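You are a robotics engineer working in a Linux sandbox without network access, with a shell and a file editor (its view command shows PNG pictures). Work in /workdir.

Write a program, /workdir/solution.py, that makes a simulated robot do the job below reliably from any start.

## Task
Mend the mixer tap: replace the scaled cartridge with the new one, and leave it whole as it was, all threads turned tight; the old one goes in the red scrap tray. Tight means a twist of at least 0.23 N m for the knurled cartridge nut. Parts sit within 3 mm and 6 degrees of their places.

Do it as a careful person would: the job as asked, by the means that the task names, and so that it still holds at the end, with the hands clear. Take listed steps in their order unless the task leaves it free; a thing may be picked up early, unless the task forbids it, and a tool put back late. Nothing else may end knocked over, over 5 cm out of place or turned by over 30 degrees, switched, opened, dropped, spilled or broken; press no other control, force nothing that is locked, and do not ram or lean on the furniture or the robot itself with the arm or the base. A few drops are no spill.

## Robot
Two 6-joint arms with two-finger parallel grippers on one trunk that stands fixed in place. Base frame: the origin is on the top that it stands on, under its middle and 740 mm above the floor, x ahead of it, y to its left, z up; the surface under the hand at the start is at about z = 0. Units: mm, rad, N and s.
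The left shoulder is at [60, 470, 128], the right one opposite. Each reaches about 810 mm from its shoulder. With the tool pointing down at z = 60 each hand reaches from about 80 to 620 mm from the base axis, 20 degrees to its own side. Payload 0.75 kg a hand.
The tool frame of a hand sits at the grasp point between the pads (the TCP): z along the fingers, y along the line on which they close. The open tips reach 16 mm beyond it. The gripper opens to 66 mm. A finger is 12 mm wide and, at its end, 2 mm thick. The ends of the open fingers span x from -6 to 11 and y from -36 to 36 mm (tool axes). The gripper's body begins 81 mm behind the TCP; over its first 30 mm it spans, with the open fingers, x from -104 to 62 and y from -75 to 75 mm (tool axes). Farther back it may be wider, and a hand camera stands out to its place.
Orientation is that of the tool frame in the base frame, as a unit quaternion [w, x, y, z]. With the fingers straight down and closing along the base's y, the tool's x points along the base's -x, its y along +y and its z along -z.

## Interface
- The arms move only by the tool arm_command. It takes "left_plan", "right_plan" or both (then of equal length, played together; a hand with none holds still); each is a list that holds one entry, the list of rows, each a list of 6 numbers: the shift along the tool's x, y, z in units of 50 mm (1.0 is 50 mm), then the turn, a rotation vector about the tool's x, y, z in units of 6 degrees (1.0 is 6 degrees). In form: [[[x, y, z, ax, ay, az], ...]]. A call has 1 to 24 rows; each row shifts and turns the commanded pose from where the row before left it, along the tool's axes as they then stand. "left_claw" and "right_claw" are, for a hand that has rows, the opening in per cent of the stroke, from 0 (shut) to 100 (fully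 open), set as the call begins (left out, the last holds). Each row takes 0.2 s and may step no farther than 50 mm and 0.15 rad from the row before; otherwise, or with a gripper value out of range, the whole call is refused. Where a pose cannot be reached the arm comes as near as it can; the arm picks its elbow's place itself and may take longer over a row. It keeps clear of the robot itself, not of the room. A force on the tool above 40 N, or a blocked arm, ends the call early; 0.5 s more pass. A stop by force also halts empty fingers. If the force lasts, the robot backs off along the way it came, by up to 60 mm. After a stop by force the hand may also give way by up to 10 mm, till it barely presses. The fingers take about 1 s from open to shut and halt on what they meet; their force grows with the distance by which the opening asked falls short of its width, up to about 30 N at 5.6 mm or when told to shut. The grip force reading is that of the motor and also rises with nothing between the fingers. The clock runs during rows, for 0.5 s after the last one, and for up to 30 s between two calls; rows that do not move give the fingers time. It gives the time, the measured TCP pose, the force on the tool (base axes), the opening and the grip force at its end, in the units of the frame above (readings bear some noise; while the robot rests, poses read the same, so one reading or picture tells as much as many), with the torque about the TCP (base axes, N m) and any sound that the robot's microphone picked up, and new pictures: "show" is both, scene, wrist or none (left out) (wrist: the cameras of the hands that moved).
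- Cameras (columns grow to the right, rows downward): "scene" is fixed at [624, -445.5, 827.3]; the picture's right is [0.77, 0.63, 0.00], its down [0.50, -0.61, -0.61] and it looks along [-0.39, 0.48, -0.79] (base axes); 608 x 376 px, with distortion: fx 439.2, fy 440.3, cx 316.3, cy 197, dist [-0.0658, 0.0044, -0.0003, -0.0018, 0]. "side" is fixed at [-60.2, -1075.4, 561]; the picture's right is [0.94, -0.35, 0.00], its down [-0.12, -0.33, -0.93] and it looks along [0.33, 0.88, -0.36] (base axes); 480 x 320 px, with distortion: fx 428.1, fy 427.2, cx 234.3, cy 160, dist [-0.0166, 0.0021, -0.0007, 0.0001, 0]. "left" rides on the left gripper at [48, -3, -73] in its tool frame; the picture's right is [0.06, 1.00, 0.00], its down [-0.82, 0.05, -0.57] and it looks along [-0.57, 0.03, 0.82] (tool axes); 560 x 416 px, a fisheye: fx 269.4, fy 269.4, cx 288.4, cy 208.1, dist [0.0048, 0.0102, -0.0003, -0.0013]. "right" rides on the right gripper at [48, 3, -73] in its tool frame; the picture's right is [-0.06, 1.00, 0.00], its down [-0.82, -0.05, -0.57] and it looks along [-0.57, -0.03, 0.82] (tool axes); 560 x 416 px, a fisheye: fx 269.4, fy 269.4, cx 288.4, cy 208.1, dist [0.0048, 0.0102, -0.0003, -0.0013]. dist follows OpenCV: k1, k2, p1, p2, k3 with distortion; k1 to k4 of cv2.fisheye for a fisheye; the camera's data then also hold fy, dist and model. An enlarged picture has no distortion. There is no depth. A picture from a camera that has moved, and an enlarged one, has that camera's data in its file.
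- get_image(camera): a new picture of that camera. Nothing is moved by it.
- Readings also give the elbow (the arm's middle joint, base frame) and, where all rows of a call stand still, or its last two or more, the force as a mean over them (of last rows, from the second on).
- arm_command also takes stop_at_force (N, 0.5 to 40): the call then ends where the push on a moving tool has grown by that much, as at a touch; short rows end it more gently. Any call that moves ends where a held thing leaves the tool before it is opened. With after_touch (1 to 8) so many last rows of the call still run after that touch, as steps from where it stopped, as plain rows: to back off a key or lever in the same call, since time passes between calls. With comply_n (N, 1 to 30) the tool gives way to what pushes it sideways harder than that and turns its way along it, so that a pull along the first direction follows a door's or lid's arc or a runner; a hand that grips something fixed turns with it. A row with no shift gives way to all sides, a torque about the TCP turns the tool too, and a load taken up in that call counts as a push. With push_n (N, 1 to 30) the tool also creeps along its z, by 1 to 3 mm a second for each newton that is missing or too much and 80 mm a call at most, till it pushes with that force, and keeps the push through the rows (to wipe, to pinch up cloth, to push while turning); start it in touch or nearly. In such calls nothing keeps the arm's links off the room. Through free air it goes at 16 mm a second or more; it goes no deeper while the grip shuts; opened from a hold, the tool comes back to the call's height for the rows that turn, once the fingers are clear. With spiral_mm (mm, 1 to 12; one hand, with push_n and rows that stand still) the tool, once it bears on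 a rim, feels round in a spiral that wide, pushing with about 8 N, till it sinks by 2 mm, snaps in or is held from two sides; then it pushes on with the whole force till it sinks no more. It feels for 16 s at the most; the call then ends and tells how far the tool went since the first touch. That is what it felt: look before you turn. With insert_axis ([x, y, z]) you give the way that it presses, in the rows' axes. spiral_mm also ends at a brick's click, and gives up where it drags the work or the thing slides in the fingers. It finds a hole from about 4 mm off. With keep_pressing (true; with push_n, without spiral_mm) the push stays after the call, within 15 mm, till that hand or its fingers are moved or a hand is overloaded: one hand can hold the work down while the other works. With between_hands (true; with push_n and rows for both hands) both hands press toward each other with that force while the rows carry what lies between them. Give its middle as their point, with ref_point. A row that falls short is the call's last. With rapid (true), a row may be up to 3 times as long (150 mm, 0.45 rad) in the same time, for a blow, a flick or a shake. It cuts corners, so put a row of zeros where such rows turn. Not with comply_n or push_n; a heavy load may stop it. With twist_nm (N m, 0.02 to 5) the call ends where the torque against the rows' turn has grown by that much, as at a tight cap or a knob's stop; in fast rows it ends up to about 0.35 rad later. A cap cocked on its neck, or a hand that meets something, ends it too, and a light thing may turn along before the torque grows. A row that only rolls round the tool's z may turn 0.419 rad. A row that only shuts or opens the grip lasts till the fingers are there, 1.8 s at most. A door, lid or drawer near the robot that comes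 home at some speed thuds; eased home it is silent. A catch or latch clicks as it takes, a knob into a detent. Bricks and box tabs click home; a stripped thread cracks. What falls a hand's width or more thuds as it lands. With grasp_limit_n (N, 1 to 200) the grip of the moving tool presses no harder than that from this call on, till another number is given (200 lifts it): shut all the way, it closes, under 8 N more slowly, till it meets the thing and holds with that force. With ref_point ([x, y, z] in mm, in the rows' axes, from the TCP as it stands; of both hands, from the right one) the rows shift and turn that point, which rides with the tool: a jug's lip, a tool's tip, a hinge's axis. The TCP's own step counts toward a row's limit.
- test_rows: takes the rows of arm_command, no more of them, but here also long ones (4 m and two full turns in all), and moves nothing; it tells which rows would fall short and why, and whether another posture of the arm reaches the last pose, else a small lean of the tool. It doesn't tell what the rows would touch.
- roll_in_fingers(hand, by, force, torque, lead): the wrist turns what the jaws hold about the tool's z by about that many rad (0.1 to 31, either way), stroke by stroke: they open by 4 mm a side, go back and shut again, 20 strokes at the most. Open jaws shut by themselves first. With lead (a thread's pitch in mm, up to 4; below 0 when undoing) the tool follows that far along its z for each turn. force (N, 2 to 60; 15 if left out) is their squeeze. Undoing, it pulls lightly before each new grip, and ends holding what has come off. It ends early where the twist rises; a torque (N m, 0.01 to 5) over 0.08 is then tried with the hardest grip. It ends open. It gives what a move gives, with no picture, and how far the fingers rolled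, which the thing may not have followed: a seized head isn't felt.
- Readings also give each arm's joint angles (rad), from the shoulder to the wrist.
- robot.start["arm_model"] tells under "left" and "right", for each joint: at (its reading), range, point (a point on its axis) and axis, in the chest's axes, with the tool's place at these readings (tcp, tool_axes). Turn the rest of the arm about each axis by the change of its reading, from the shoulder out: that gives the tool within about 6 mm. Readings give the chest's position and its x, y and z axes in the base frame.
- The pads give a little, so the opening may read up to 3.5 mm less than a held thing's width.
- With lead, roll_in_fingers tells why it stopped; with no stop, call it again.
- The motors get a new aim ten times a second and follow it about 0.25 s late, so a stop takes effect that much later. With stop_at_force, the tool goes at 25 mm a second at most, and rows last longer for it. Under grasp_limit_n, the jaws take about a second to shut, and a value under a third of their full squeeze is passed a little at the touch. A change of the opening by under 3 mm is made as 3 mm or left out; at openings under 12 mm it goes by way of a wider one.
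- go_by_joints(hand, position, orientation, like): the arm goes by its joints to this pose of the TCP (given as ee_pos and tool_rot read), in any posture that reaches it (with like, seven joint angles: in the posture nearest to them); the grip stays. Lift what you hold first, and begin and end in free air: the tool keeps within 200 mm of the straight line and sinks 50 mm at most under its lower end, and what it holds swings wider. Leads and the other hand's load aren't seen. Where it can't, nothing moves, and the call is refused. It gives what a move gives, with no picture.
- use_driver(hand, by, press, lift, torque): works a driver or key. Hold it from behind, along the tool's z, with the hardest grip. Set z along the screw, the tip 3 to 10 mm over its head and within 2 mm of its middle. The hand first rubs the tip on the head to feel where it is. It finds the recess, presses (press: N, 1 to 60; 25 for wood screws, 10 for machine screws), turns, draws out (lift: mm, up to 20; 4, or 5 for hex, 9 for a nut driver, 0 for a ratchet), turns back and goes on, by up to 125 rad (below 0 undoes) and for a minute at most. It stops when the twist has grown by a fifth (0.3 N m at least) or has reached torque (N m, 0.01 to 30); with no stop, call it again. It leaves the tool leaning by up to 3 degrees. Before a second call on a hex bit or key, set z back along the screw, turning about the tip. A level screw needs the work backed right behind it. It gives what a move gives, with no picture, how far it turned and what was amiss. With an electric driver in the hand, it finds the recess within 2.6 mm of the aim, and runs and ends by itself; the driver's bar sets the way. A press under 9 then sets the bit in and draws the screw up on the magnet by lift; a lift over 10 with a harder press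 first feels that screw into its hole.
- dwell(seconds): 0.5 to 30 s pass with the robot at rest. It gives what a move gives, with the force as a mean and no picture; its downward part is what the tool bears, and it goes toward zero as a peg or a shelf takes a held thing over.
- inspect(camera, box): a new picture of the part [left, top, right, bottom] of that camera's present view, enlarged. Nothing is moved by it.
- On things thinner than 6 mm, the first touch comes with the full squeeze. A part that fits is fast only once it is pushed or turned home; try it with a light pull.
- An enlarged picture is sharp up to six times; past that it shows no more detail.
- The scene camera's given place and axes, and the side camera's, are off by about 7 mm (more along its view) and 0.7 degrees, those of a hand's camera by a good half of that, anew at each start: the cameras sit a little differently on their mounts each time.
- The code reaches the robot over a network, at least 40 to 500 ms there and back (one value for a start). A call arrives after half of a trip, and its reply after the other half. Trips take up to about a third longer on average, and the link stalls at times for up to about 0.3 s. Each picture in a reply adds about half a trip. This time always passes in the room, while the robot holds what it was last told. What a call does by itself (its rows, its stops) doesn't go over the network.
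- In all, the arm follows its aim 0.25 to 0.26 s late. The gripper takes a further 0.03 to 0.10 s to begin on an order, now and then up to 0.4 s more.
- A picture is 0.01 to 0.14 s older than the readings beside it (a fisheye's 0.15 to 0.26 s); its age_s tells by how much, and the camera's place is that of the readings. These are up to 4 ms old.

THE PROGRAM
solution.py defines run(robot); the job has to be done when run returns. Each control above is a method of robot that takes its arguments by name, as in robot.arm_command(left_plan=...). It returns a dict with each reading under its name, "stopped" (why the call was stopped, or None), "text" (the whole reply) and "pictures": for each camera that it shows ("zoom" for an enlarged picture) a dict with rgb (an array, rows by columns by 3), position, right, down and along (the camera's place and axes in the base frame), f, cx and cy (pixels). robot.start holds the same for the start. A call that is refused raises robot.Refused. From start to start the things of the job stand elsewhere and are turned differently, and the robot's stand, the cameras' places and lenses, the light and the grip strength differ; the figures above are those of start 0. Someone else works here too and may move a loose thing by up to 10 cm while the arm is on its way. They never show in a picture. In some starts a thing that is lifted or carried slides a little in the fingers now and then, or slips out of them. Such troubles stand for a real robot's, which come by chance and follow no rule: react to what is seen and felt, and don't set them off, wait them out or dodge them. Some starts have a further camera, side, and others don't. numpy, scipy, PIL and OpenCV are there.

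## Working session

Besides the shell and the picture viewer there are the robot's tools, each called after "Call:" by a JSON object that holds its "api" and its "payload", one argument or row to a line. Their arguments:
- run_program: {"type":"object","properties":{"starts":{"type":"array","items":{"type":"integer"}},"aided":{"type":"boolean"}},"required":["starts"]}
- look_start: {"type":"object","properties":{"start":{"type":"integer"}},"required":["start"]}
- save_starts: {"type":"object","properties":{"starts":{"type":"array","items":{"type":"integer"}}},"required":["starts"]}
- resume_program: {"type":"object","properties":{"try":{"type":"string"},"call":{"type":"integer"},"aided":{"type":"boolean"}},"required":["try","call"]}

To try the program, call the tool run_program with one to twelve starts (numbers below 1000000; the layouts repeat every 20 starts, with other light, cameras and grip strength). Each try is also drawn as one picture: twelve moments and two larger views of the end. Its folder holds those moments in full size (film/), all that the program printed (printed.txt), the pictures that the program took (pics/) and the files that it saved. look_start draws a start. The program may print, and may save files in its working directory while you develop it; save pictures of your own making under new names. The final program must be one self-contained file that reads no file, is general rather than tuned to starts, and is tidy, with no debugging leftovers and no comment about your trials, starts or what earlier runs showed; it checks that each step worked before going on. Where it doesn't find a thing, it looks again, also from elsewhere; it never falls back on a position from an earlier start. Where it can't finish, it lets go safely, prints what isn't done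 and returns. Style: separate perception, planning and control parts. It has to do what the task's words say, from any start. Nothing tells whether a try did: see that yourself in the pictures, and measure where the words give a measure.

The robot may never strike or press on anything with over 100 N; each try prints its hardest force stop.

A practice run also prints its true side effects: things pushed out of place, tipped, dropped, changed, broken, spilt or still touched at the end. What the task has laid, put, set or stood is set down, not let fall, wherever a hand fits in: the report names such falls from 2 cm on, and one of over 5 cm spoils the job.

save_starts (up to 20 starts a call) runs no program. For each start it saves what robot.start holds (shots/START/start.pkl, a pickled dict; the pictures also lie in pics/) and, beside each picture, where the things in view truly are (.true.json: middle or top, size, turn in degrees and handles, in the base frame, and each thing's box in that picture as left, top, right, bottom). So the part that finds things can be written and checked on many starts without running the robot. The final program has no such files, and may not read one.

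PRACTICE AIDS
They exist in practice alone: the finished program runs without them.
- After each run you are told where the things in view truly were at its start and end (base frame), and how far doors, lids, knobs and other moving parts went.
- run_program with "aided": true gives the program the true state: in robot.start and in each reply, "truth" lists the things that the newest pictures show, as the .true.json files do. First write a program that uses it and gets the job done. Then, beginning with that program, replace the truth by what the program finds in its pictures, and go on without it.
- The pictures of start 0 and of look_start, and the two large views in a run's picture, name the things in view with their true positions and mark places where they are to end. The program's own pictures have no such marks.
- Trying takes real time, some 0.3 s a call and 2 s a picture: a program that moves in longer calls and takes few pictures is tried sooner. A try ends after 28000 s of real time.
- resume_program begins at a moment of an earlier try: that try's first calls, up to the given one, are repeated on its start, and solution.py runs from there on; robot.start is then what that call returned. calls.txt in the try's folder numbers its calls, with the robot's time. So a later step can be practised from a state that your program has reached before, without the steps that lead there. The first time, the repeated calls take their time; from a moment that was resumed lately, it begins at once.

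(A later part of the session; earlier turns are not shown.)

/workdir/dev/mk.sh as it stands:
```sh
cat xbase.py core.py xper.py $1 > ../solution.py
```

```bash
cd /workdir/src; wc -l *.py; cat mk.sh; cat a_geo.py b_see.py
```

```text
  101 a_geo.py
  121 b_scene.py
  259 b_see.py
   78 b_shapes.py
  171 c_chain.py
  170 d_arm.py
   77 dbg.py
  318 e_job.py
    8 fo.py
   16 k1.py
    8 sh.py
    8 t1.py
   15 t2.py
   14 t3.py
   13 t4.py
   46 t_lib.py
    8 tr.py
   25 x1.py
 1456 total
cd /workdir/src; cat a_geo.py b_see.py b_shapes.py b_scene.py c_chain.py d_arm.py e_job.py $@ > ../solution.py; python3 -c "import ast;ast.parse(open('../solution.py').read())"
"""Replaces the cartridge of a mixer tap.

The program has four parts: geometry, perception (edge models fitted to the pictures), planning (grips, places
and paths) and control (the arms and the steps of the job). Lengths are in mm and angles in rad. Poses are 4 x 4
matrices in the frame of the work board: its origin is on the table under the tap, x points to the back, z up.
"""

import itertools

import cv2
import numpy as np
from scipy.spatial.transform import Rotation


class Trouble(Exception):
    """A step did not work, but may be tried again."""


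class Fatal(Exception):
    """The job cannot be finished."""


# ----------------------------------------------------------------------------------------------------------------------
# Geometry
# ----------------------------------------------------------------------------------------------------------------------

UP = np.array([0.0, 0.0, 1.0])


def turn(vector):
    vector = np.asarray(vector, float)
    return cv2.Rodrigues(vector)[0] if vector.ndim == 1 else Rotation.from_rotvec(vector).as_matrix()


def turn_of(matrix):
    return Rotation.from_matrix(matrix).as_rotvec()


def frame(rotation=np.eye(3), position=(0, 0, 0)):
    result = np.zeros(np.shape(position)[:-1] + (4, 4))
    result[..., :3, :3], result[..., :3, 3], result[..., 3, 3] = rotation, position, 1
    return result


def inverse(pose):
    return np.linalg.inv(pose)


def carry(pose, points):
    return np.asarray(points, float) @ pose[:3, :3].T + pose[:3, 3]


def nudged(pose, change):
    """The pose shifted by change[:3] and turned about its own origin by change[3:]; also for many changes at once."""
    return frame(turn(change[..., 3:]) @ pose[:3, :3], pose[:3, 3] + change[..., :3])


def gap(goal, pose):
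    """The change that takes a pose to the goal."""
    return np.concatenate([goal[:3, 3] - pose[:3, 3], turn_of(goal[:3, :3] @ pose[:3, :3].T)])


def raised(pose, by):
    return frame(pose[:3, :3], pose[:3, 3] + by * UP)


def upright(position, yaw=0.0):
    return frame(turn(yaw * UP), position)


def yaw_of(pose):
    return np.arctan2(pose[1, 0] - pose[0, 1], pose[0, 0] + pose[1, 1])


def tilt_of(pose):
    return np.arccos(np.clip(pose[2, 2], -1, 1))


def pointing_down(position, heading=0.0, lean=0.0):
    """A tool pose with the fingers down, leaning toward the heading, which is also the way its camera looks."""
    return frame(turn(heading * UP) @ np.diag([-1.0, 1.0, -1.0]) @ turn([0, -lean, 0]), position)


def unit(vectors):
    vectors = np.asarray(vectors, float)
    return vectors / (np.linalg.norm(vectors, axis=-1, keepdims=True) + 1e-12)


def wrapped(angle, period=2 * np.pi):
    return (angle + period / 2) % period - period / 2


def steps(half_width, pitch):
    return np.arange(-round(half_width / pitch), round(half_width / pitch) + 1) * pitch


def grid(x=0, y=0, z=0, about_x=0, about_y=0, about_z=0):
    """All changes that combine these values."""
    return np.stack(np.meshgrid(x, y, z, about_x, about_y, about_z, indexing="ij"), -1).reshape(-1, 6).astype(float)



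# ----------------------------------------------------------------------------------------------------------------------
# Perception: pictures, shapes, and fitting the shapes' edges to the pictures
# ----------------------------------------------------------------------------------------------------------------------

class View:
    """One picture with its lens. Points are given in the camera's frame."""

    def __init__(self, picture):
        self.rgb = cv2.GaussianBlur(np.asarray(picture["rgb"], np.float32), (0, 0), 0.8)
        axes = np.array([picture["right"], picture["down"], picture["along"]]).T
        self.pose = frame(Rotation.from_matrix(axes).as_matrix(), picture["position"])
        self.focal = np.array([picture["f"], picture.get("fy", picture["f"])])
        self.centre = np.array([picture["cx"], picture["cy"]])
        self.fisheye = picture.get("model") == "fisheye"
        self.dist = np.asarray(picture.get("dist", np.zeros(5)), float)
        self.size = np.array(self.rgb.shape[1::-1])
        self.usable = np.zeros(self.rgb.shape[:2], np.float32)
        self.usable[3:-3, 3:-3] = 1
        if self.fisheye:
            rows, columns = np.indices(self.usable.shape)
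            self.usable[np.hypot(columns - self.centre[0], rows - self.centre[1]) > 1.07 * self.focal[0]] = 0

    def project(self, points):
        radius = np.hypot(points[..., 0], points[..., 1]) + 1e-9
        angle = np.arctan2(radius, points[..., 2])
        spread = np.minimum(angle, 1.8) if self.fisheye else np.tan(np.minimum(angle, 1.2))
        k, square = self.dist, spread ** 2
        higher = square ** 3 * (k[2] + k[3] * square) if self.fisheye else 0
        scale = spread * (1 + square * (k[0] + k[1] * square) + higher) / radius
        return points[..., :2] * scale[..., None] * self.focal + self.centre

    def sample(self, pixels, image=None):
        image = self.rgb if image is None else image
        flat = pixels.reshape(-1, 2).astype(np.float32)
        flat = np.pad(flat, ((0, 1024 - len(flat) % 1024), (0, 0))).reshape(-1, 1024, 2)
        values = cv2.remap(image, flat, None, cv2.INTER_LINEAR).reshape(-1, *image.shape[2:])
        return values[:pixels.size // 2].reshape(*pixels.shape[:-1], *image.shape[2:])

    def shows(self, pixels):
        return self.sample(pixels, self.usable) > 0.99

    def cover(self, outline, margin):
        """Leaves what lies within the outline out of all measurements."""
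        corners = [np.round(self.project(outline)).astype(np.int32)]
        cv2.fillPoly(self.usable, corners, 0)
        cv2.polylines(self.usable, corners, True, 0, int(2 * margin * self.focal[0]) + 1)


# How strongly the colours on an edge's inner and outer side speak for it.

def any_step(inner, outer):
    return np.linalg.norm(outer - inner, axis=-1) / 1.7


def dark_inside(inner, outer):
    return (outer - inner).mean(-1)


def more_of(tint):
    return lambda inner, outer: (inner - outer) @ np.float32(tint)


warm_inside, blue_inside = more_of([1, 0, -1]), more_of([-1, 0, 1])
red_inside, gold_inside = more_of([1, -1.5, 0.5]), more_of([0.3, 0.8, -1.2])


def wood_outside(inner, outer):
    return np.minimum((outer - inner)[..., 1], 3 * warm_inside(outer, inner) + 10)


# An edge is an array of points, each paired with one a little farther on. It runs clockwise round its inner side.

def line(start, end, pitch=1.5):
    start, end = np.asarray(start, float), np.asarray(end, float)
    count = max(2, round(np.linalg.norm(end - start) / pitch))
    points = start + (np.arange(count)[:, None] + 0.5) / count * (end - start)
    return np.stack([points, points + 0.05 * unit(end - start)], 1)


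def loop(corners, pitch=1.5):
    return np.concatenate([line(a, b, pitch) for a, b in zip(corners, np.roll(corners, -1, 0))])


def rectangle(x0, x1, y0, y1, z, pitch=1.5):
    return loop([(x0, y0, z), (x0, y1, z), (x1, y1, z), (x1, y0, z)], pitch)


def ring(radius, z, pitch=1.5, x=0.0, y=0.0):
    angles = np.linspace(0, 2 * np.pi, round(2 * np.pi * radius / pitch), endpoint=False)[:, None] - [0, 0.002]
    return np.stack([x + radius * np.cos(angles), y + radius * np.sin(angles), np.full_like(angles, z)], -1)


def flanks(radius, z0, z1, eye):
    """The two lines along which a cylinder's wall turns away from the eye."""
    bearing, spread = np.arctan2(eye[1], eye[0]), np.arccos(min(1, radius / np.hypot(eye[0], eye[1])))
    right, left = ([radius * np.cos(a), radius * np.sin(a)] for a in (bearing + spread, bearing - spread))
    return np.concatenate([line(right + [z1], right + [z0]), line(left + [z0], left + [z1])])


class Shape:
    """A solid of upright cylinders (radius, z0, z1) and boxes (x0, x1, y0, y1, z0, z1), with the edges to look for."""

    def __init__(self, cylinders=(), boxes=(), edges=(), walls=(), tint=any_step):
        self.cylinders, self.boxes, self.edges, self.walls, self.tint = cylinders, boxes, list(edges), walls, tint

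    def edges_from(self, eye):
        return self.edges + [(flanks(radius, z0, z1, eye), test) for radius, z0, z1, test in self.walls]

    def hides(self, points, eye, margin):
        """Which points lie behind the solid, grown by the margin, as seen from the eye."""
        way = eye - points
        way[np.abs(way) < 1e-6] = 1e-6
        hidden = np.zeros(len(points), bool)
        for box in self.boxes:
            ends = (np.reshape(box, (3, 2)) + [-margin, margin] - points[..., None]) / way[..., None]
            hidden |= np.maximum(ends.min(2).max(1), 0) < np.minimum(ends.max(2).min(1), 1)
        square = (way[:, :2] ** 2).sum(1)
        nearest = -(way * points)[:, :2].sum(1) / square
        for radius, z0, z1 in self.cylinders:
            half = np.sqrt(np.maximum(nearest ** 2 + ((radius + margin) ** 2 - (points[:, :2] ** 2).sum(1)) / square, 0))
            ends = np.sort((np.array([z0 - margin, z1 + margin]) - points[:, 2:]) / way[:, 2:])
            hidden |= np.maximum(nearest - half, ends[:, 0]).clip(0) < np.minimum(nearest + half, ends[:, 1]).clip(None, 1)
        return hidden

    def distance(self, points):
        """How far each point is from the solid."""
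        flat = np.c_[np.hypot(points[:, 0], points[:, 1]), points[:, 2]]
        outside = [flat - flat.clip([0, z0], [radius, z1]) for radius, z0, z1 in self.cylinders]
        outside += [points - points.clip(box[::2], box[1::2]) for box in self.boxes]
        return np.sqrt(np.min([(way ** 2).sum(1) for way in outside], 0))


class Thing:
    """A shape at a pose in its parent's frame, or in the board's. It looks the same in sides positions about its axis."""

    def __init__(self, name, shape, pose=np.eye(4), parent=None, sides=1):
        self.name, self.shape, self.pose, self.parent, self.sides = name, shape, pose, parent, sides

    @property
    def placed(self):
        return self.pose if self.parent is None else self.parent.placed @ self.pose

    def attach(self, parent):
        """Hands the thing over to another parent, where it now is."""
        self.pose, self.parent = self.placed if parent is None else inverse(parent.placed) @ self.placed, parent


def visible_edges(thing, camera, things):
    """The thing's edges, in its own frame, without the stretches that are hidden from the camera."""
    eye, placed = camera.placed[:3, 3], thing.placed
    edges = thing.shape.edges_from(carry(inverse(placed), eye))
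    points = carry(placed, np.concatenate([edge[:, 0] for edge, _ in edges]))
    seen = np.ones(len(points), bool)
    for other in things:
        inward = inverse(other.placed)
        margin = -0.25 if other is thing or other is thing.parent else 0.0 if other.parent is thing else 1.0
        seen &= ~other.shape.hides(carry(inward, points), carry(inward, eye), margin)
    parts = np.split(seen, np.cumsum([len(edge) for edge, _ in edges])[:-1])
    return [(edge[part], test) for (edge, test), part in zip(edges, parts) if part.any()]


def across_and_along(pixels):
    along = unit(pixels[..., 1, :] - pixels[..., 0, :])
    return along[..., ::-1] * [1, -1], along


def search(camera, view, target, things, mover, changes, reach, most=70):
    """Makes that one of the changes to the mover's pose with which the target's edges stand out most; gives its score.

    The reach is the angle from an edge at which the colours on its two sides are compared.
    """
    start, edges, width = mover.pose, visible_edges(target, camera, things), max(1.5, reach * view.focal[0])
    relative = inverse(camera.placed) @ target.placed
    mover.pose = nudged(start, changes)
    relatives = (inverse(camera.placed) @ target.placed).astype(np.float32)
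    stride, scores = 1 + sum(len(edge) for edge, _ in edges) // most, np.zeros(len(changes))
    for edge, test in edges:
        across = width * across_and_along(view.project(carry(relative, edge[::stride])))[0]
        pixels = view.project(np.float32(edge[::stride, 0]) @ relatives[:, :3, :3].swapaxes(1, 2) + relatives[:, None, :3, 3])
        strength = test(view.sample(pixels - across), view.sample(pixels + across))
        scores += stride * (strength / (np.abs(strength) + 25) * view.shows(pixels)).sum(1)
    mover.pose = mover.pose[scores.argmax()]
    return scores.max()


def find_steps(view, pixels, reach, test):
    """The three clearest steps across each point of a projected edge: where they lie, and how far to trust them."""
    across, along = across_and_along(pixels)
    offsets = np.arange(-reach - 2, reach + 2.01, 0.5)
    track = pixels[:, :1] + offsets[:, None] * across[:, None]
    colours = sum(view.sample(track + side * along[:, None]) for side in (-1.5, 0, 1.5)) / 3
    strength = np.where(view.shows(track[:, 2:-2]), test(colours[:, :-4], colours[:, 4:]), np.inf)
    low, middle, high = (part.clip(None, 1e4) for part in (strength[:, :-2], strength[:, 1:-1], strength[:, 2:]))
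    peaks = np.where((middle > low) & (middle >= high) & (middle > 4) & (middle < 1e4), middle, 0)
    exact = offsets[3:-3] + 0.25 * (high - low) / np.maximum(2 * middle - low - high, 1e-6)
    best = np.argsort(-peaks, 1)[:, :3]
    peaks = np.take_along_axis(peaks, best, 1)
    places = (pixels[:, 0] * across).sum(1)[:, None] + np.take_along_axis(exact, best, 1)
    return across, places, peaks / (peaks + 12) * np.sqrt(peaks / (peaks[:, :1] + 1e-6))


def fit(camera, views, targets, things, spreads, reaches):
    """Adjusts the poses of the things in spreads, within about these spreads, till the targets' edges meet the pictures.

    The reaches are the angles over which steps are sought, round by round. Gives for each target the share
    of its visible edges that was found and the number of points in that share.
    """
    movers, first = list(spreads), [thing.pose for thing in spreads]
    spread = np.concatenate([spreads[thing] for thing in movers])
    basis = np.diag(spread)[spread > 0]
    state, found = np.zeros(len(basis)), {target: (0.0, 0) for target in targets}

    def apply(values):
        for thing, pose, change in zip(movers, first, (values @ basis).reshape(-1, 6)):
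            thing.pose = nudged(pose, change)

    for reach in reaches:
        groups = []
        for target in targets:
            edges, relative = visible_edges(target, camera, things), inverse(camera.placed) @ target.placed
            for view in views:
                marks = []
                for edge, test in edges:
                    pixels = view.project(carry(relative, edge))
                    shown = view.shows(pixels[:, 0])
                    if shown.any():
                        steps = find_steps(view, pixels[shown], max(2.5, reach * view.focal[0]), test)
                        marks.append((edge[shown, 0], *steps))
                if marks:
                    groups.append((target, view, *map(np.concatenate, zip(*marks))))
        if not groups:
            break

        def predicted(values):
            apply(values)
            inward = inverse(camera.placed)
            return np.concatenate([(view.project(carry(inward @ target.placed, points)) * across).sum(1)
                                   for target, view, points, across, _, _ in groups])

        places, trust = (np.concatenate([group[i] for group in groups]) for i in (4, 5))
        focal = np.concatenate([np.full(len(group[2]), group[1].focal[0]) for group in groups])
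        finest = np.maximum(0.5, 0.0012 * focal)
        base, origin, rows = predicted(state), state, np.arange(len(places))
        slope = np.stack([(predicted(state + 1e-3 * step) - base) * 1e3 for step in np.eye(len(state))], 1)
        for share in np.geomspace(1 / 2, 1 / 6, 6):
            width = np.maximum(share * reach * focal, finest)
            misses = (places - (base + slope @ (state - origin))[:, None]) / width[:, None]
            weights = trust / (1 + misses ** 2) ** 2
            choice, scaled = weights.argmax(1), slope / width[:, None]
            miss, weight = misses[rows, choice], 0.3 * weights[rows, choice]
            stiffness = scaled.T @ (scaled * weight[:, None]) + np.eye(len(state))
            state = state + np.linalg.solve(stiffness, scaled.T @ (weight * miss) - state)
        apply(state)
        met = (np.abs(miss * width) < 2 * finest) & (weight > 0)
        owner = np.concatenate([np.full(len(group[2]), targets.index(group[0])) for group in groups])
        found.update({targets[i]: (met[owner == i].mean(), met[owner == i].sum()) for i in set(owner)})
    return found
```

```bash
cd /workdir/src; cat b_shapes.py b_scene.py
```

```text
# ----------------------------------------------------------------------------------------------------------------------
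# Perception: the things of the job, and finding them
# ----------------------------------------------------------------------------------------------------------------------

BOARD_TOP, TRAY_FLOOR = 9.0, 4.0
BOARD = Shape(boxes=[(79, 91, -156, -144, 9, 22)],
              edges=[(rectangle(-147, 127, -327, 327, 8, 6), wood_outside)])
TAP = Shape(cylinders=[(27, 44, 47.8), (24, 44, 106.3), (16, 106, 116.9)],
            boxes=[(-55, 55, -75, 75, 9, 17), (-40, 40, -56, 56, 17, 44), (-114, 0, -15, 15, 62, 100),
                   (40, 58, -22, 22, 17, 38)],
            edges=[(rectangle(-40, 40, -56, 56, 44, 2), warm_inside), (ring(27, 47.8), any_step),
                   (ring(24, 106.3), any_step), (ring(16, 116.9), any_step), (ring(13.9, 116.9), any_step)],
            walls=[(24, 55, 105, any_step)], tint=warm_inside)
TRAY = Shape(boxes=[(-42, 42, -55, 55, 0, 22)],
             edges=[(line(a + (22,), b + (22,), 3), red_inside) for a, b in
                    (((-42, -44), (-42, 44)), ((-31, 55), (31, 55)), ((42, 44), (42, -44)), ((31, -55), (-31, -55)))],
             tint=red_inside)
NUT = Shape(cylinders=[(20, 0, 26)],
            edges=[(ring(19.95, 26), any_step), (ring(10.5, 26), any_step)],
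            walls=[(20.4, 2, 24, any_step)], tint=gold_inside)
COVER = Shape(cylinders=[(24, 0, 27), (22.8, 0, 31.3), (10.5, 0, 33.5)],
              edges=[(ring(22.8, 31.3), any_step), (ring(10.5, 33.6, 1), any_step)], walls=[(24, 2, 27, any_step)])
LEVER = Shape(cylinders=[(20, 1, 20), (18, 1, 22)], boxes=[(-78, -10, -9, 9, 13, 20), (-78, -10, -6.5, 6.5, 13, 22)],
              edges=[(ring(20, 20), any_step), (ring(18, 22), any_step),
                     (ring(2, 22.3, 0.6, -12, 3), red_inside), (ring(2, 22.3, 0.6, -12, -3), blue_inside),
                     (line((-75, 6.5, 22), (-22, 6.5, 22)), any_step), (line((-22, -6.5, 22), (-75, -6.5, 22)), any_step)],
              walls=[(20, 2, 19, any_step)])


def cartridge(body, tint):
    corners = [(x, y) for x in (-3.9, 3.9) for y in (-3.9, 3.9)]
    return Shape(cylinders=[(12.5, 1, 29.8), (9.3, 29, 36.8)], boxes=[(-4, 4, -4, 4, 36, 57.2)],
                 edges=[(ring(12.5, 1, 1), body), (ring(12.5, 29.8, 1), any_step), (ring(9.3, 36.8, 1), any_step),
                        (rectangle(-4, 4, -4, 4, 57.2, 0.8), any_step),
                        (np.concatenate([line(corner + (40,), corner + (56,), 1) for corner in corners]), any_step)],
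                 walls=[(12.5, 2, 29, body)], tint=tint)


NEW_CARTRIDGE, OLD_CARTRIDGE = cartridge(blue_inside, blue_inside), cartridge(any_step, warm_inside)

# The hand cameras' nominal places, and the outline of one finger from the middle of its inner face, in the tool's frame.
MOUNTS = {"left": frame(turn([-0.49, -0.4611, 1.4593]), [47.6, -2.9, -72.6]),
          "right": frame(turn([-0.4687, -0.4981, 1.575]), [47.6, 2.9, -72.6])}
FINGER = np.array([(9.44, -0.06, 16.59), (-1.54, -0.09, 16.63), (-25.49, 6.65, -49.78), (-27, 7, -62), (11, 60, -70),
                   (29, 60, -55), (21, 27, -40), (18.38, 24.64, -34.38), (8.83, 2.42, 15.03)])


def finger_outlines(opening):
    outline = FINGER + [0, opening / 2, 0]
    return outline, outline * [1, -1, 1]


def find_mount(view, side, opening):
    """Where the camera truly sits on its hand, from the fingers in its picture."""
    edges = []
    for outline, order in zip(finger_outlines(opening), (-1, 1)):
        for a, b, low, high, pitch in ((0, 1, 0.15, 0.85, 1), (1, 2, 0.05, 0.9, 2.5), (7, 8, 0.2, 0.96, 1.8)):
            ends = [outline[a] + share * (outline[b] - outline[a]) for share in (low, high)]
            edges.append(line(*ends[::order], pitch))
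    fingers = Thing("fingers", Shape(edges=[(np.concatenate(edges), dark_inside)]))
    camera = Thing("camera", Shape(), MOUNTS[side])
    search(camera, view, fingers, [], camera, grid(steps(12, 1), steps(11, 1), steps(12, 2)), 0.011)
    found = fit(camera, [view], [fingers], [], {camera: np.repeat([4, 0.004], 3)}, [0.022, 0.011, 0.011])
    return camera.pose if found[fingers][0] > 0.5 else None


def find_board(view):
    """The board's pose in the base frame, from a fixed camera."""
    camera, board, tries = Thing("camera", Shape(), view.pose), Thing("board", BOARD), []
    for yaw in steps(0.8, 0.2):
        board.pose = upright([300, 0, 0], yaw)
        changes = grid(steps(180, 10), steps(200, 10), about_z=steps(0.08, 0.04))
        tries.append((search(camera, view, board, [], board, changes, 0.009, 60), board.pose))
    board.pose = max(tries, key=lambda entry: entry[0])[1]
    found = fit(camera, [view], [board], [], {board: np.array([10, 10, 5, 0, 0, 0.04])}, [0.02, 0.01, 0.006])
    board.pose[2, 3] = 0
    return board.pose if found[board][1] > 40 else None


ROUND = 360


class Part(Thing):
    """A loose part of the tap.

    seat, entry and clear are the heights of its foot where it sits on the tap, where its close fit begins and where it
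    is free of the tap. The pads hold it at the height hold over its foot, where it is width wide, from one of the
    headings. It may be mounted in any of the turns.
    """

    def __init__(self, name, shape, tap, seat, entry, clear, hold, width, sides, headings, turns):
        super().__init__(name, shape, upright(seat * UP), tap, sides)
        self.seat, self.entry, self.clear, self.hold, self.width = seat, entry, clear, hold, width
        self.headings, self.turns, self.rest = headings, turns, seat
        points = grid(steps(84, 12), steps(24, 12), 17)[:, :3]
        self.footprint = points[shape.distance(points) < 5] * [1, 1, 0]

    def sits(self):
        """Tells whether the part, as measured on the tap, is in its place."""
        turned = 0 if self.sides == ROUND else abs(wrapped(yaw_of(self.pose), 2 * np.pi / self.sides))
        off = self.pose[:3, 3] - self.rest * UP
        return np.hypot(*off[:2]) < 2 and abs(off[2]) < 2 and max(turned, tilt_of(self.pose)) < np.radians(4.5)


class Scene:
    """What is known of the things on the board. A fit counts when this share of a thing's edges is met."""

    FOUND = 0.5

    def __init__(self):
        self.board, self.tap, self.tray = Thing("board", BOARD), Thing("tap", TAP), Thing("scrap tray", TRAY, sides=2)
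        around, square = np.arange(12) * np.pi / 6, np.arange(4) * np.pi / 2
        along_handle = np.r_[steps(0.5, 0.25), steps(0.5, 0.25) + np.pi]
        self.lever = Part("lever", LEVER, self.tap, 145, 159, 159, 13.5, 39, 1, along_handle, [0])
        self.cover = Part("cover", COVER, self.tap, 107, 134, 159, 21, 47, ROUND, around, [0])
        self.nut = Part("nut", NUT, self.tap, 108, 120, 159, 15.5, 39.4, ROUND, around, around)
        self.old = Part("old cartridge", OLD_CARTRIDGE, self.tap, 101, 117, 117, 50, 7, 4, square, square)
        self.new = Part("new cartridge", NEW_CARTRIDGE, None, 101, 117, 117, 50, 7, 4, square, square)
        self.nut.rest = 113
        self.things = [self.board, self.tap, self.lever, self.cover, self.nut, self.old]

    @property
    def landmarks(self):
        return [self.board, self.tap] + [thing for thing in self.things if thing.parent is self.tap]

    def forget(self, thing):
        """Strikes a thing that is no longer where it was from the list of known things."""
        thing.attach(None)
        self.things = [other for other in self.things if other is not thing]

    def locate(self, camera, views, doubt=3.0):
        """Corrects the pose of the camera's hand, which is off by about doubt mm, by the edges of board and tap."""
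        spreads = {camera.parent: np.repeat([doubt, doubt / 200], 3)}
        if views[0].fisheye:
            fit(camera, views[:1], [self.board], self.things, spreads, np.geomspace(0.012 * min(doubt, 5), 0.008, 4))
            spreads[self.tap] = np.array([2, 2, 0, 0, 0, 0.03])
        return fit(camera, views, self.landmarks, self.things, spreads, [0.025, 0.014, 0.008, 0.004])

    def locate_anew(self, camera, view):
        """The same for a hand whose pose is only roughly known."""
        turns = grid(about_x=steps(0.2, 0.02), about_y=steps(0.2, 0.02), about_z=steps(0.15, 0.03))
        search(camera, view, self.board, self.things, camera.parent, turns, 0.022)
        self.locate(camera, [view], 15)
        return self.locate(camera, [view])

    def measure(self, camera, views, thing, spread):
        """Fits the thing to the pictures, within about this spread; tells whether it is there."""
        hand, spread = camera.parent, np.multiply(spread, [1, 1, 1, 1, 1, thing.sides < ROUND])
        before, mm = (hand.pose, thing.pose), 1 / np.linalg.norm(thing.placed[:3, 3] - camera.placed[:3, 3])
        search(camera, views[-1], thing, self.things, thing, grid(*(steps(2.5 * s, 1) for s in spread[:3])), 0.8 * mm, 140)
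        yaws = grid(about_z=steps(min(2.5 * spread[5], np.pi / thing.sides), 0.03))
        search(camera, views[-1], thing, self.things, thing, yaws, 0.5 * mm, 400)
        targets = list(dict.fromkeys([thing] + self.landmarks))
        spreads = {hand: np.repeat([1, 0.004], 3), thing: spread}
        share, count = fit(camera, views, targets, self.things, spreads, np.array([2.5, 1.5, 1, 0.6, 0.5]) * mm)[thing]
        self.share = share * min(1, count / 40)
        if self.share < self.FOUND:
            hand.pose, thing.pose = before
        return self.share >= self.FOUND

    def likely_places(self, camera, view, thing):
        """The places on and round the board where the picture shows something like the thing, the likeliest first."""
        xs, ys = steps(240, 3), steps(420, 3)
        points = grid(xs, ys, 25)[:, :3]
        pixels, eye = view.project(carry(inverse(camera.placed), points)), camera.placed[:3, 3]
        free = view.shows(pixels) & (np.linalg.norm(points - eye, axis=1) < 480)
        for other in self.things:
            if other is not thing and other.parent is not thing:
                inward = inverse(other.placed)
                free &= ~other.shape.hides(carry(inward, points), carry(inward, eye), 5)
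        ground = eye + (points - eye) * (eye[2] - BOARD_TOP) / (eye[2] - 25)
        beyond = np.maximum(np.abs(ground[:, 0] + 10) - 140, np.abs(ground[:, 1]) - 330)
        colours, oddness = view.sample(pixels).reshape(len(xs), len(ys), 3), 0
        for region, weight in ((beyond < -8, 1.0), ((beyond > 8) & (ground[:, 0] < 140), 0.3)):
            mask = np.float32(region & free).reshape(len(xs), len(ys), 1)
            usual = cv2.blur(colours * mask, (45, 45)) / (cv2.blur(mask, (45, 45))[..., None] + 1e-6)
            oddness = oddness + weight * mask[..., 0] * thing.shape.tint(colours, usual).clip(0)
        oddness, places = cv2.GaussianBlur(oddness, (0, 0), 3).ravel(), []
        while len(places) < 3 and oddness.max() > 4:
            places.append(points[oddness.argmax()])
            oddness[np.linalg.norm(points - places[-1], axis=1) < 50] = 0
        return places

    def recognise(self, camera, view, thing, place):
        """Tells whether the thing stands near the place, and if so takes note of how it stands."""
        before = thing.pose, thing.parent, self.things
        thing.parent, self.things = None, list(dict.fromkeys(self.things + [thing]))
        mm, span = 1 / np.linalg.norm(place - camera.placed[:3, 3]), 70 if thing.sides <= 2 else 36
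        tries = []
        for yaw in steps(np.pi / thing.sides, 0.2):
            thing.pose = upright([place[0], place[1], BOARD_TOP * (thing is not self.tap)], yaw)
            shifts = grid(steps(span, 2), steps(span, 2))
            tries.append((search(camera, view, thing, self.things, thing, shifts, 1.5 * mm), thing.pose))
        thing.pose = max(tries, key=lambda entry: entry[0])[1]
        if self.measure(camera, [view], thing, [2, 2, 0, 0, 0, 0.15]):
            return True
        thing.pose, thing.parent, self.things = before
        return False
```

```bash
cd /workdir/src; cat c_chain.py d_arm.py
```

```text
# ----------------------------------------------------------------------------------------------------------------------
# Planning
# ----------------------------------------------------------------------------------------------------------------------

class Chain:
    """The kinematics of one arm. offsets and rest stand for what the arm's readings are known to be off by.

    spin is 1 if the last joint's angle grows counterclockwise, as seen from behind the tool, and -1 otherwise.
    """

    MARGIN = np.array([0.1, 0.1, 0.35, 0.1, 0.1, 0.1])

    def __init__(self, start, side, base):
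        model = start["arm_model"][side]
        self.moving = [i for i, axis in enumerate(model["axis"]) if np.linalg.norm(axis) > 0.5]
        chest = base @ frame(np.transpose(start["chest axes"]), start["chest position"])
        self.zero = np.array(model["at"])[self.moving]
        self.low, self.high = np.array(model["range"])[self.moving].T + [self.MARGIN, -self.MARGIN]
        self.points = carry(chest, model["point"])[self.moving]
        self.axes = unit(model["axis"])[self.moving] @ chest[:3, :3].T
        self.tool = chest @ frame(Rotation.from_matrix(np.transpose(model["tool_axes"])).as_matrix(), model["tcp"])
        self.spin = -np.sign(self.axes[5] @ self.tool[:3, 2])
        self.offsets, self.rest = np.zeros(6), np.zeros(6)

    def forward(self, joints):
        """The tool's pose and its Jacobian."""
        rotation, shift, axes, points = np.eye(3), np.zeros(3), [], []
        for axis, point, angle in zip(self.axes, self.points, joints + self.offsets - self.zero):
            axes.append(rotation @ axis)
            points.append(rotation @ point + shift)
            rotation = rotation @ turn(axis * angle)
            shift = points[-1] - rotation @ point
        pose = nudged(frame(rotation, shift) @ self.tool, self.rest)
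        return pose, np.vstack([np.cross(axes, pose[:3, 3] - points).T, np.transpose(axes)])

    def solve(self, goal, joints=None):
        """The joint angles that come closest to the goal, and by how much they miss it."""
        scale, joints = np.repeat([1.0, 200.0], 3), (self.zero if joints is None else joints).copy()
        pose = self.forward(joints)[0]
        bearings = [np.arctan2(*(end[:2, 3] - self.points[0, :2])[::-1]) for end in (goal, pose)]
        swing = wrapped(bearings[0] - bearings[1])
        joints[0] += swing * np.sign(self.axes[0, 2])
        joints[5] = wrapped(joints[5] + self.spin * (yaw_of(goal @ inverse(pose)) - swing))
        for _ in range(20):
            pose, jacobian = self.forward(joints)
            miss, jacobian = gap(goal, pose) * scale, jacobian * scale[:, None]
            step = np.linalg.solve(jacobian.T @ jacobian + 25 * np.eye(6), jacobian.T @ miss)
            joints, last = np.clip(joints + step / max(1, np.abs(step).max() / 0.4), self.low, self.high), joints
            if np.abs(joints - last).max() < 2e-4:
                break
        return joints, np.linalg.norm(miss)

    def strain(self, poses):
        """A cost for taking these poses one after the other: a stretched arm is less exact."""
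        joints, cost = None, 0.0
        for pose in poses:
            joints, miss = self.solve(pose, joints)
            cost += 20 * miss + 30 * max(0, 0.85 - joints[2]) + 40 * max(0, abs(joints[5]) - 2.6) + 0.2 * abs(joints[5])
        return cost


PADS = np.array([3.0, 0.0, 9.0])
LEANS = np.radians([0, 7, 14, 21, 28])
HOVER, ROOM = 55.0, 15.0
GRIPPER = np.concatenate([grid(np.linspace(-104, 62, 9), np.linspace(-75, 75, 8), -81)[:, :3],
                          grid(steps(22, 22) + 50, steps(22, 22), -62)[:, :3]])


def hand_points(opening):
    """Points on the outside of a hand, in its tool frame."""
    fingers = [(x, side * (opening / 2 + y), z) for side in (-1, 1)
               for z, xs, ys in ((16, (-2, 10), (0, 3)), (-8, (-11, 14), (3, 14)), (-34, (-20, 19), (5, 25)),
                                 (-55, (-27, 29), (7, 30, 50))) for x in xs for y in ys]
    return np.concatenate([GRIPPER, fingers])


def opening_for(part):
    return min(66.0, part.width + 25)


def grip_on(part, heading, lean, pads=PADS):
    """The tool's pose in the part's frame."""
    return pointing_down(part.hold * UP, heading, lean) @ frame(position=-pads)


def lift_from(part, holder, scene):
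    """How far the part is raised from the holder, and how far over it a hand begins its approach."""
    return max(40.0, part.clear + 12 - part.seat) if holder is scene.tap else HOVER


def clearance(points, things):
    return min((thing.shape.distance(carry(inverse(thing.placed), points)).min() for thing in things), default=np.inf)


def stance_cost(scene, hand, part, holder, pose, grip):
    """A cost for having the hand at this grip with the part at the pose."""
    tool = pose @ grip
    others = [thing for thing in scene.things if thing not in (part, holder) and thing.parent is not scene.tap or
              thing.parent is scene.tap and holder is not scene.tap and thing is not part]
    crowding = max(0.0, ROOM - clearance(carry(tool, hand_points(opening_for(part))), others))
    toward_leaflet = max(0.0, carry(tool, GRIPPER)[:, 0].max() - 130 - 0.4 * (tool[2, 3] + 81))
    return 3 * crowding + toward_leaflet + hand.chain.strain([tool, raised(tool, lift_from(part, holder, scene))])


def plan_place(scene, hand, part, grip, places):
    """The cheapest of the places, each a holder and a pose in its frame, for this grip; with its cost."""
    costs = [stance_cost(scene, hand, part, holder, holder.placed @ pose, grip) for holder, pose in places]
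    return min(costs), places[int(np.argmin(costs))]


def plan_grip(scene, hands, part, places):
    """The hand and the grip with which the part is best taken from where it is to one of the places."""
    pose, options = upright(part.placed[:3, 3], yaw_of(part.placed)), []
    for hand, lean, heading in itertools.product(hands, LEANS, part.headings):
        grip = grip_on(part, heading, lean)
        cost = 12 * lean + hand.parked + stance_cost(scene, hand, part, part.parent, pose, grip)
        options.append((cost, hand, grip))
    best = (150.0, None, None)
    for cost, hand, grip in sorted(options, key=lambda option: option[0]):
        if cost < best[0]:
            best = min(best, (cost + plan_place(scene, hand, part, grip, places)[0], hand, grip), key=lambda b: b[0])
    if best[1] is None:
        raise Trouble(f"no hand can take the {part.name} from where it is")
    return best[1:]


def plan_spots(scene, hands, part):
    """Free places on the board for the part, one for each hand that has a good one within easy reach."""
    others, options = [thing for thing in scene.things if thing is not part], []
    spots = grid(steps(100, 20), steps(300, 20), BOARD_TOP)[:, :3]
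    costs = 0.02 * np.abs(spots[:, 1]) + (155 - np.linalg.norm(spots[:, :2] - scene.tap.pose[:2, 3], axis=1)).clip(0)
    for i, spot in enumerate(spots):
        points = part.footprint + spot
        beyond = np.maximum(np.abs(points[:, 0] + 15) - 110, np.abs(points[:, 1]) - 305).max()
        costs[i] += 2 * max(0, beyond) + 0.02 * max(0, 65 - clearance(points + 17 * UP, others)) ** 2
    for hand in hands:
        reach = np.linalg.norm(spots[:, :2] - hand.chain.points[0, :2], axis=1)
        total = costs + 0.3 * (np.abs(reach - 370) - 110).clip(0)
        options.append((total.min(), spots[total.argmin()]))
    best = min(cost for cost, _ in options)
    return [(scene.board, upright(spot, yaw)) for cost, spot in options if cost < best + 20 for yaw in part.turns]


def plan_path(scene, hand, goal):
    """Joint angles, a short step apart, that take the hand to the goal over the things in its way."""
    start, (end, miss) = hand.joints, hand.chain.solve(goal)
    if miss > 8:
        raise Trouble(f"the {hand.name} cannot reach its goal")
    points, others = hand.outline(), [thing for thing in scene.things if thing is not hand.load]

    def room(path):
        return clearance(np.concatenate([carry(hand.chain.forward(joints)[0], points) for joints in path]), others)

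    needed, options = min(ROOM, room([start]) - 1, room([end]) - 1), []
    for height in (0, max(hand.pose[2, 3], goal[2, 3]), 160, 190, 215, 240):
        lifted = [hand.chain.solve(raised(pose, max(0, height - pose[2, 3])), joints)[0]
                  for pose, joints in ((hand.pose, start), (goal, end))]
        corners, path = [start, *lifted, end], []
        for a, b in zip(corners, corners[1:]):
            length = np.abs(b - a) @ [450, 450, 350, 180, 180, 0]
            count = int(np.ceil(max(length / 25, np.abs(b - a).sum() / 0.11) - 0.05))
            path += list(np.linspace(a, b, count + 1)[1:])
        options.append((room(path + [end]), path))
        if options[-1][0] >= needed:
            return path
    best, path = max(options, key=lambda option: option[0])
    if best < min(needed, 4):
        raise Trouble(f"the {hand.name} has no free way to its goal")
    return path


# ----------------------------------------------------------------------------------------------------------------------
# Control: the hands
# ----------------------------------------------------------------------------------------------------------------------

class Hand(Thing):
    """One arm with its gripper and camera. Its pose is the true one: the readings, corrected by what the camera saw."""

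    PLAY = np.array([1.2, 11.0, 3.0, 2.0, 2.5, 1.2]) * 1e-3

    def __init__(self, robot, side, base):
        super().__init__(side + " hand", Shape())
        self.robot, self.side, self.base = robot, side, base
        self.nominal, self.chain = Chain(robot.start, side, base), Chain(robot.start, side, base)
        self.camera = Thing("camera", Shape(), MOUNTS[side], self)
        self.lens = View(robot.start["pictures"][side])
        self.normal, self.evidence = np.diag(np.r_[np.full(6, 0.03), np.full(3, 15)] ** -2), np.zeros(9)
        self.slack, self.load, self.parked = np.zeros(6), None, False
        self.read(robot.start)

    def call(self, control, **arguments):
        try:
            return getattr(self.robot, control)(**arguments)
        except self.robot.Refused as refusal:
            raise Trouble(f"a call was refused: {refusal}")

    def read(self, reply):
        w, x, y, z = reply[self.side + "_tool_rot"]
        tool = self.base @ frame(Rotation.from_quat([x, y, z, w]).as_matrix(), reply[self.side + "_ee_pos"])
        joints = np.array(reply[self.side + "_joint angles"])[self.chain.moving]
        pose, jacobian = self.nominal.forward(joints)
        self.joints = joints + np.linalg.solve(jacobian, gap(tool, pose))
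        self.pose = self.chain.forward(self.joints)[0]
        self.opening, self.wrist = reply[self.side + "_opening"], self.chain.spin * self.joints[5]
        self.push, self.twist = reply[self.side + "_contact_force"][2], reply[self.side + "_wrist_torque"][2]

    def learn(self, fully):
        """Takes the present pose, as a picture gave it, for the truth. A full view also tells of the joints' offsets."""
        if fully:
            pose, jacobian = self.nominal.forward(self.joints)
            weights = np.repeat([1.0, 250.0], 3)
            slope = np.c_[jacobian, np.eye(6, 3)] * weights[:, None]
            self.normal += slope.T @ slope
            self.evidence += slope.T @ (gap(self.pose, pose) * weights)
            self.chain.offsets = np.linalg.solve(self.normal, self.evidence)[:6]
        self.chain.rest = np.zeros(6)
        self.chain.rest = gap(self.pose, self.chain.forward(self.joints)[0])

    def bearing(self, thing):
        """The heading from the shoulder to the thing."""
        return np.arctan2(*(thing.placed[:3, 3] - self.chain.points[0])[1::-1])

    def outline(self):
        """Points on the outside of the hand and under what it holds."""
        points = hand_points(self.opening)
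        return np.concatenate([points, carry(self.load.pose, self.load.footprint)]) if self.load else points

    def view(self, picture):
        view = View(picture)
        for outline in finger_outlines(self.opening):
            view.cover(carry(inverse(self.camera.pose), loop(outline, 3)[:, 0]), 0.012)
        return view

    def settle(self):
        """Pictures are older than the readings, so the arm has to stand for a moment before one is taken."""
        self.read(self.call("dwell", seconds=0.6))

    def wide_view(self):
        return self.view(self.call("get_image", camera=self.side)["pictures"][self.side])

    def close_view(self, point, radius):
        seen_at = carry(inverse(self.camera.placed), point)
        half = min(130, self.lens.focal[0] * radius / np.linalg.norm(seen_at))
        middle = np.clip(self.lens.project(seen_at), half, self.lens.size - half)
        box = [int(value) for value in np.r_[middle - half, middle + half]]
        return self.view(self.call("inspect", camera=self.side, box=box)["pictures"]["zoom"])

    def run(self, rows, opening=None, **options):
        """Runs rows given in mm and rad; gives the reason if the call was stopped."""
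        rows = (np.array(rows) / np.repeat([50, np.radians(6)], 3)).tolist()
        if opening is not None:
            options[self.side + "_claw"] = float(100 * opening / 66)
        reply = self.call("arm_command", **{self.side + "_plan": [rows]}, **options)
        self.read(reply)
        if reply["stopped"] or "push_n" in options:
            self.slack[:] = 0
        if self.load and self.opening < self.load.width - 4:
            raise Trouble(f"the {self.load.name} slipped out of the fingers")
        return reply["stopped"]

    def set_fingers(self, opening):
        self.run(np.zeros((2, 6)), opening)

    def roll(self, angle, pace, **options):
        """Turns the last joint alone, counterclockwise as seen from above; gives the reason if it was stopped."""
        count = int(np.ceil(abs(angle) / pace))
        rows = grid(about_z=np.full(count, -angle / max(count, 1)))
        for first in range(0, count, 24):
            stopped = self.run(rows[first:first + 24], **options)
            if stopped:
                return stopped

    def _slack_after(self, travel, slack):
        """Friction leaves each joint behind its aim, by the slack, on the side from which it came."""
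        ahead = np.sign(travel) * np.maximum(self.PLAY, np.sign(travel) * slack)
        return np.where(np.abs(travel) > 3e-4, ahead, slack)

    def follow(self, path, opening=None):
        """Moves through these joint angles, taking up the slack of each joint that turns back; tells if it was stopped."""
        for first in range(0, len(path), 24):
            start = joints = self.joints
            slack, rows, aim = self.slack, [], self.nominal.forward(start + self.slack)[0]
            for goal in path[first:first + 24]:
                slack, joints = self._slack_after(goal - joints, slack), goal
                step, aim = inverse(aim), self.nominal.forward(joints + slack)[0]
                step = step @ aim
                rows.append(np.r_[step[:3, 3], turn_of(step[:3, :3])])
            stopped = self.run(rows, opening)
            if stopped:
                return stopped
            moved = np.abs(self.joints - start) > 1.5e-3
            self.slack = np.where(moved, np.sign(slack) * self.PLAY, slack + joints - self.joints).clip(-2 * self.PLAY, 2 * self.PLAY)

    def trim(self, change, point):
        """The joints' travel for a small change at the point. A joint that has to turn back lands less surely."""
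        tolerance = np.array([0.3, 0.3, 1.5, 0.015, 0.015, 0.015])
        jacobian = self.chain.forward(self.joints)[1]
        jacobian[:3] += np.cross(jacobian[3:].T, point - self.pose[:3, 3]).T
        slope, wanted, options = jacobian / tolerance[:, None], change / tolerance, []
        for used in itertools.product((0, 1), repeat=6):
            part = slope * used
            travel = np.linalg.solve(part.T @ part + 100 * np.eye(6), part.T @ wanted)
            doubt = 0.12 * self.PLAY * used + 0.25 * np.abs(self._slack_after(travel, self.slack) - self.slack)
            options.append((np.sum((part @ travel - wanted) ** 2) + np.sum((slope * doubt) ** 2), tuple(travel)))
        return np.array(min(options)[1])

    def shift(self, change):
        travel = self.trim(change, (self.load or self).placed[:3, 3])
        count = 2 + int(np.abs(travel).sum() / 0.08)
        return self.follow(list(self.joints + np.linspace(0, 1, count + 1)[1:, None] * travel))

    def creep(self, goal, pace, tolerance=np.inf, force=13.0):
        """Brings the hand, or what it holds, up or down to the goal, keeping it in line; tells whether it got there.

        It gives up, and eases off, when the hand stays behind its aim against this force.
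        """
        thing, owed, spare = self.load or self, 0.0, 3
        way = np.sign(goal[2, 3] - thing.placed[2, 3])
        while owed < 2 or (-way * self.push < force and owed < 2.5 * force):
            change, height = gap(goal, thing.placed), thing.placed[2, 3]
            if change[2] * way < 1:
                spare -= 1
                if np.hypot(*change[:2]) < tolerance or spare < 0:
                    return True
            change[2] = way * np.clip(change[2] * way, 0, pace)
            if self.shift(change):
                return False
            gained = (thing.placed[2, 3] - height) * way
            if gained > 0.6 * abs(change[2]) and -way * self.push < 10:
                owed = 0.0
            else:
                owed = max(0.0, owed + max(abs(change[2]), 1) - max(gained, 0))
        self.run(np.tile(np.r_[-way * owed / 4 * self.pose[2, :3], 0, 0, 0], (4, 1)))
        self.slack[:] = 0
        return False

    def press(self, force, **options):
        """Pushes straight down with this force."""
        return self.run(np.zeros((8, 6)), push_n=force, insert_axis=(-self.pose[2, :3]).tolist(), **options)
```

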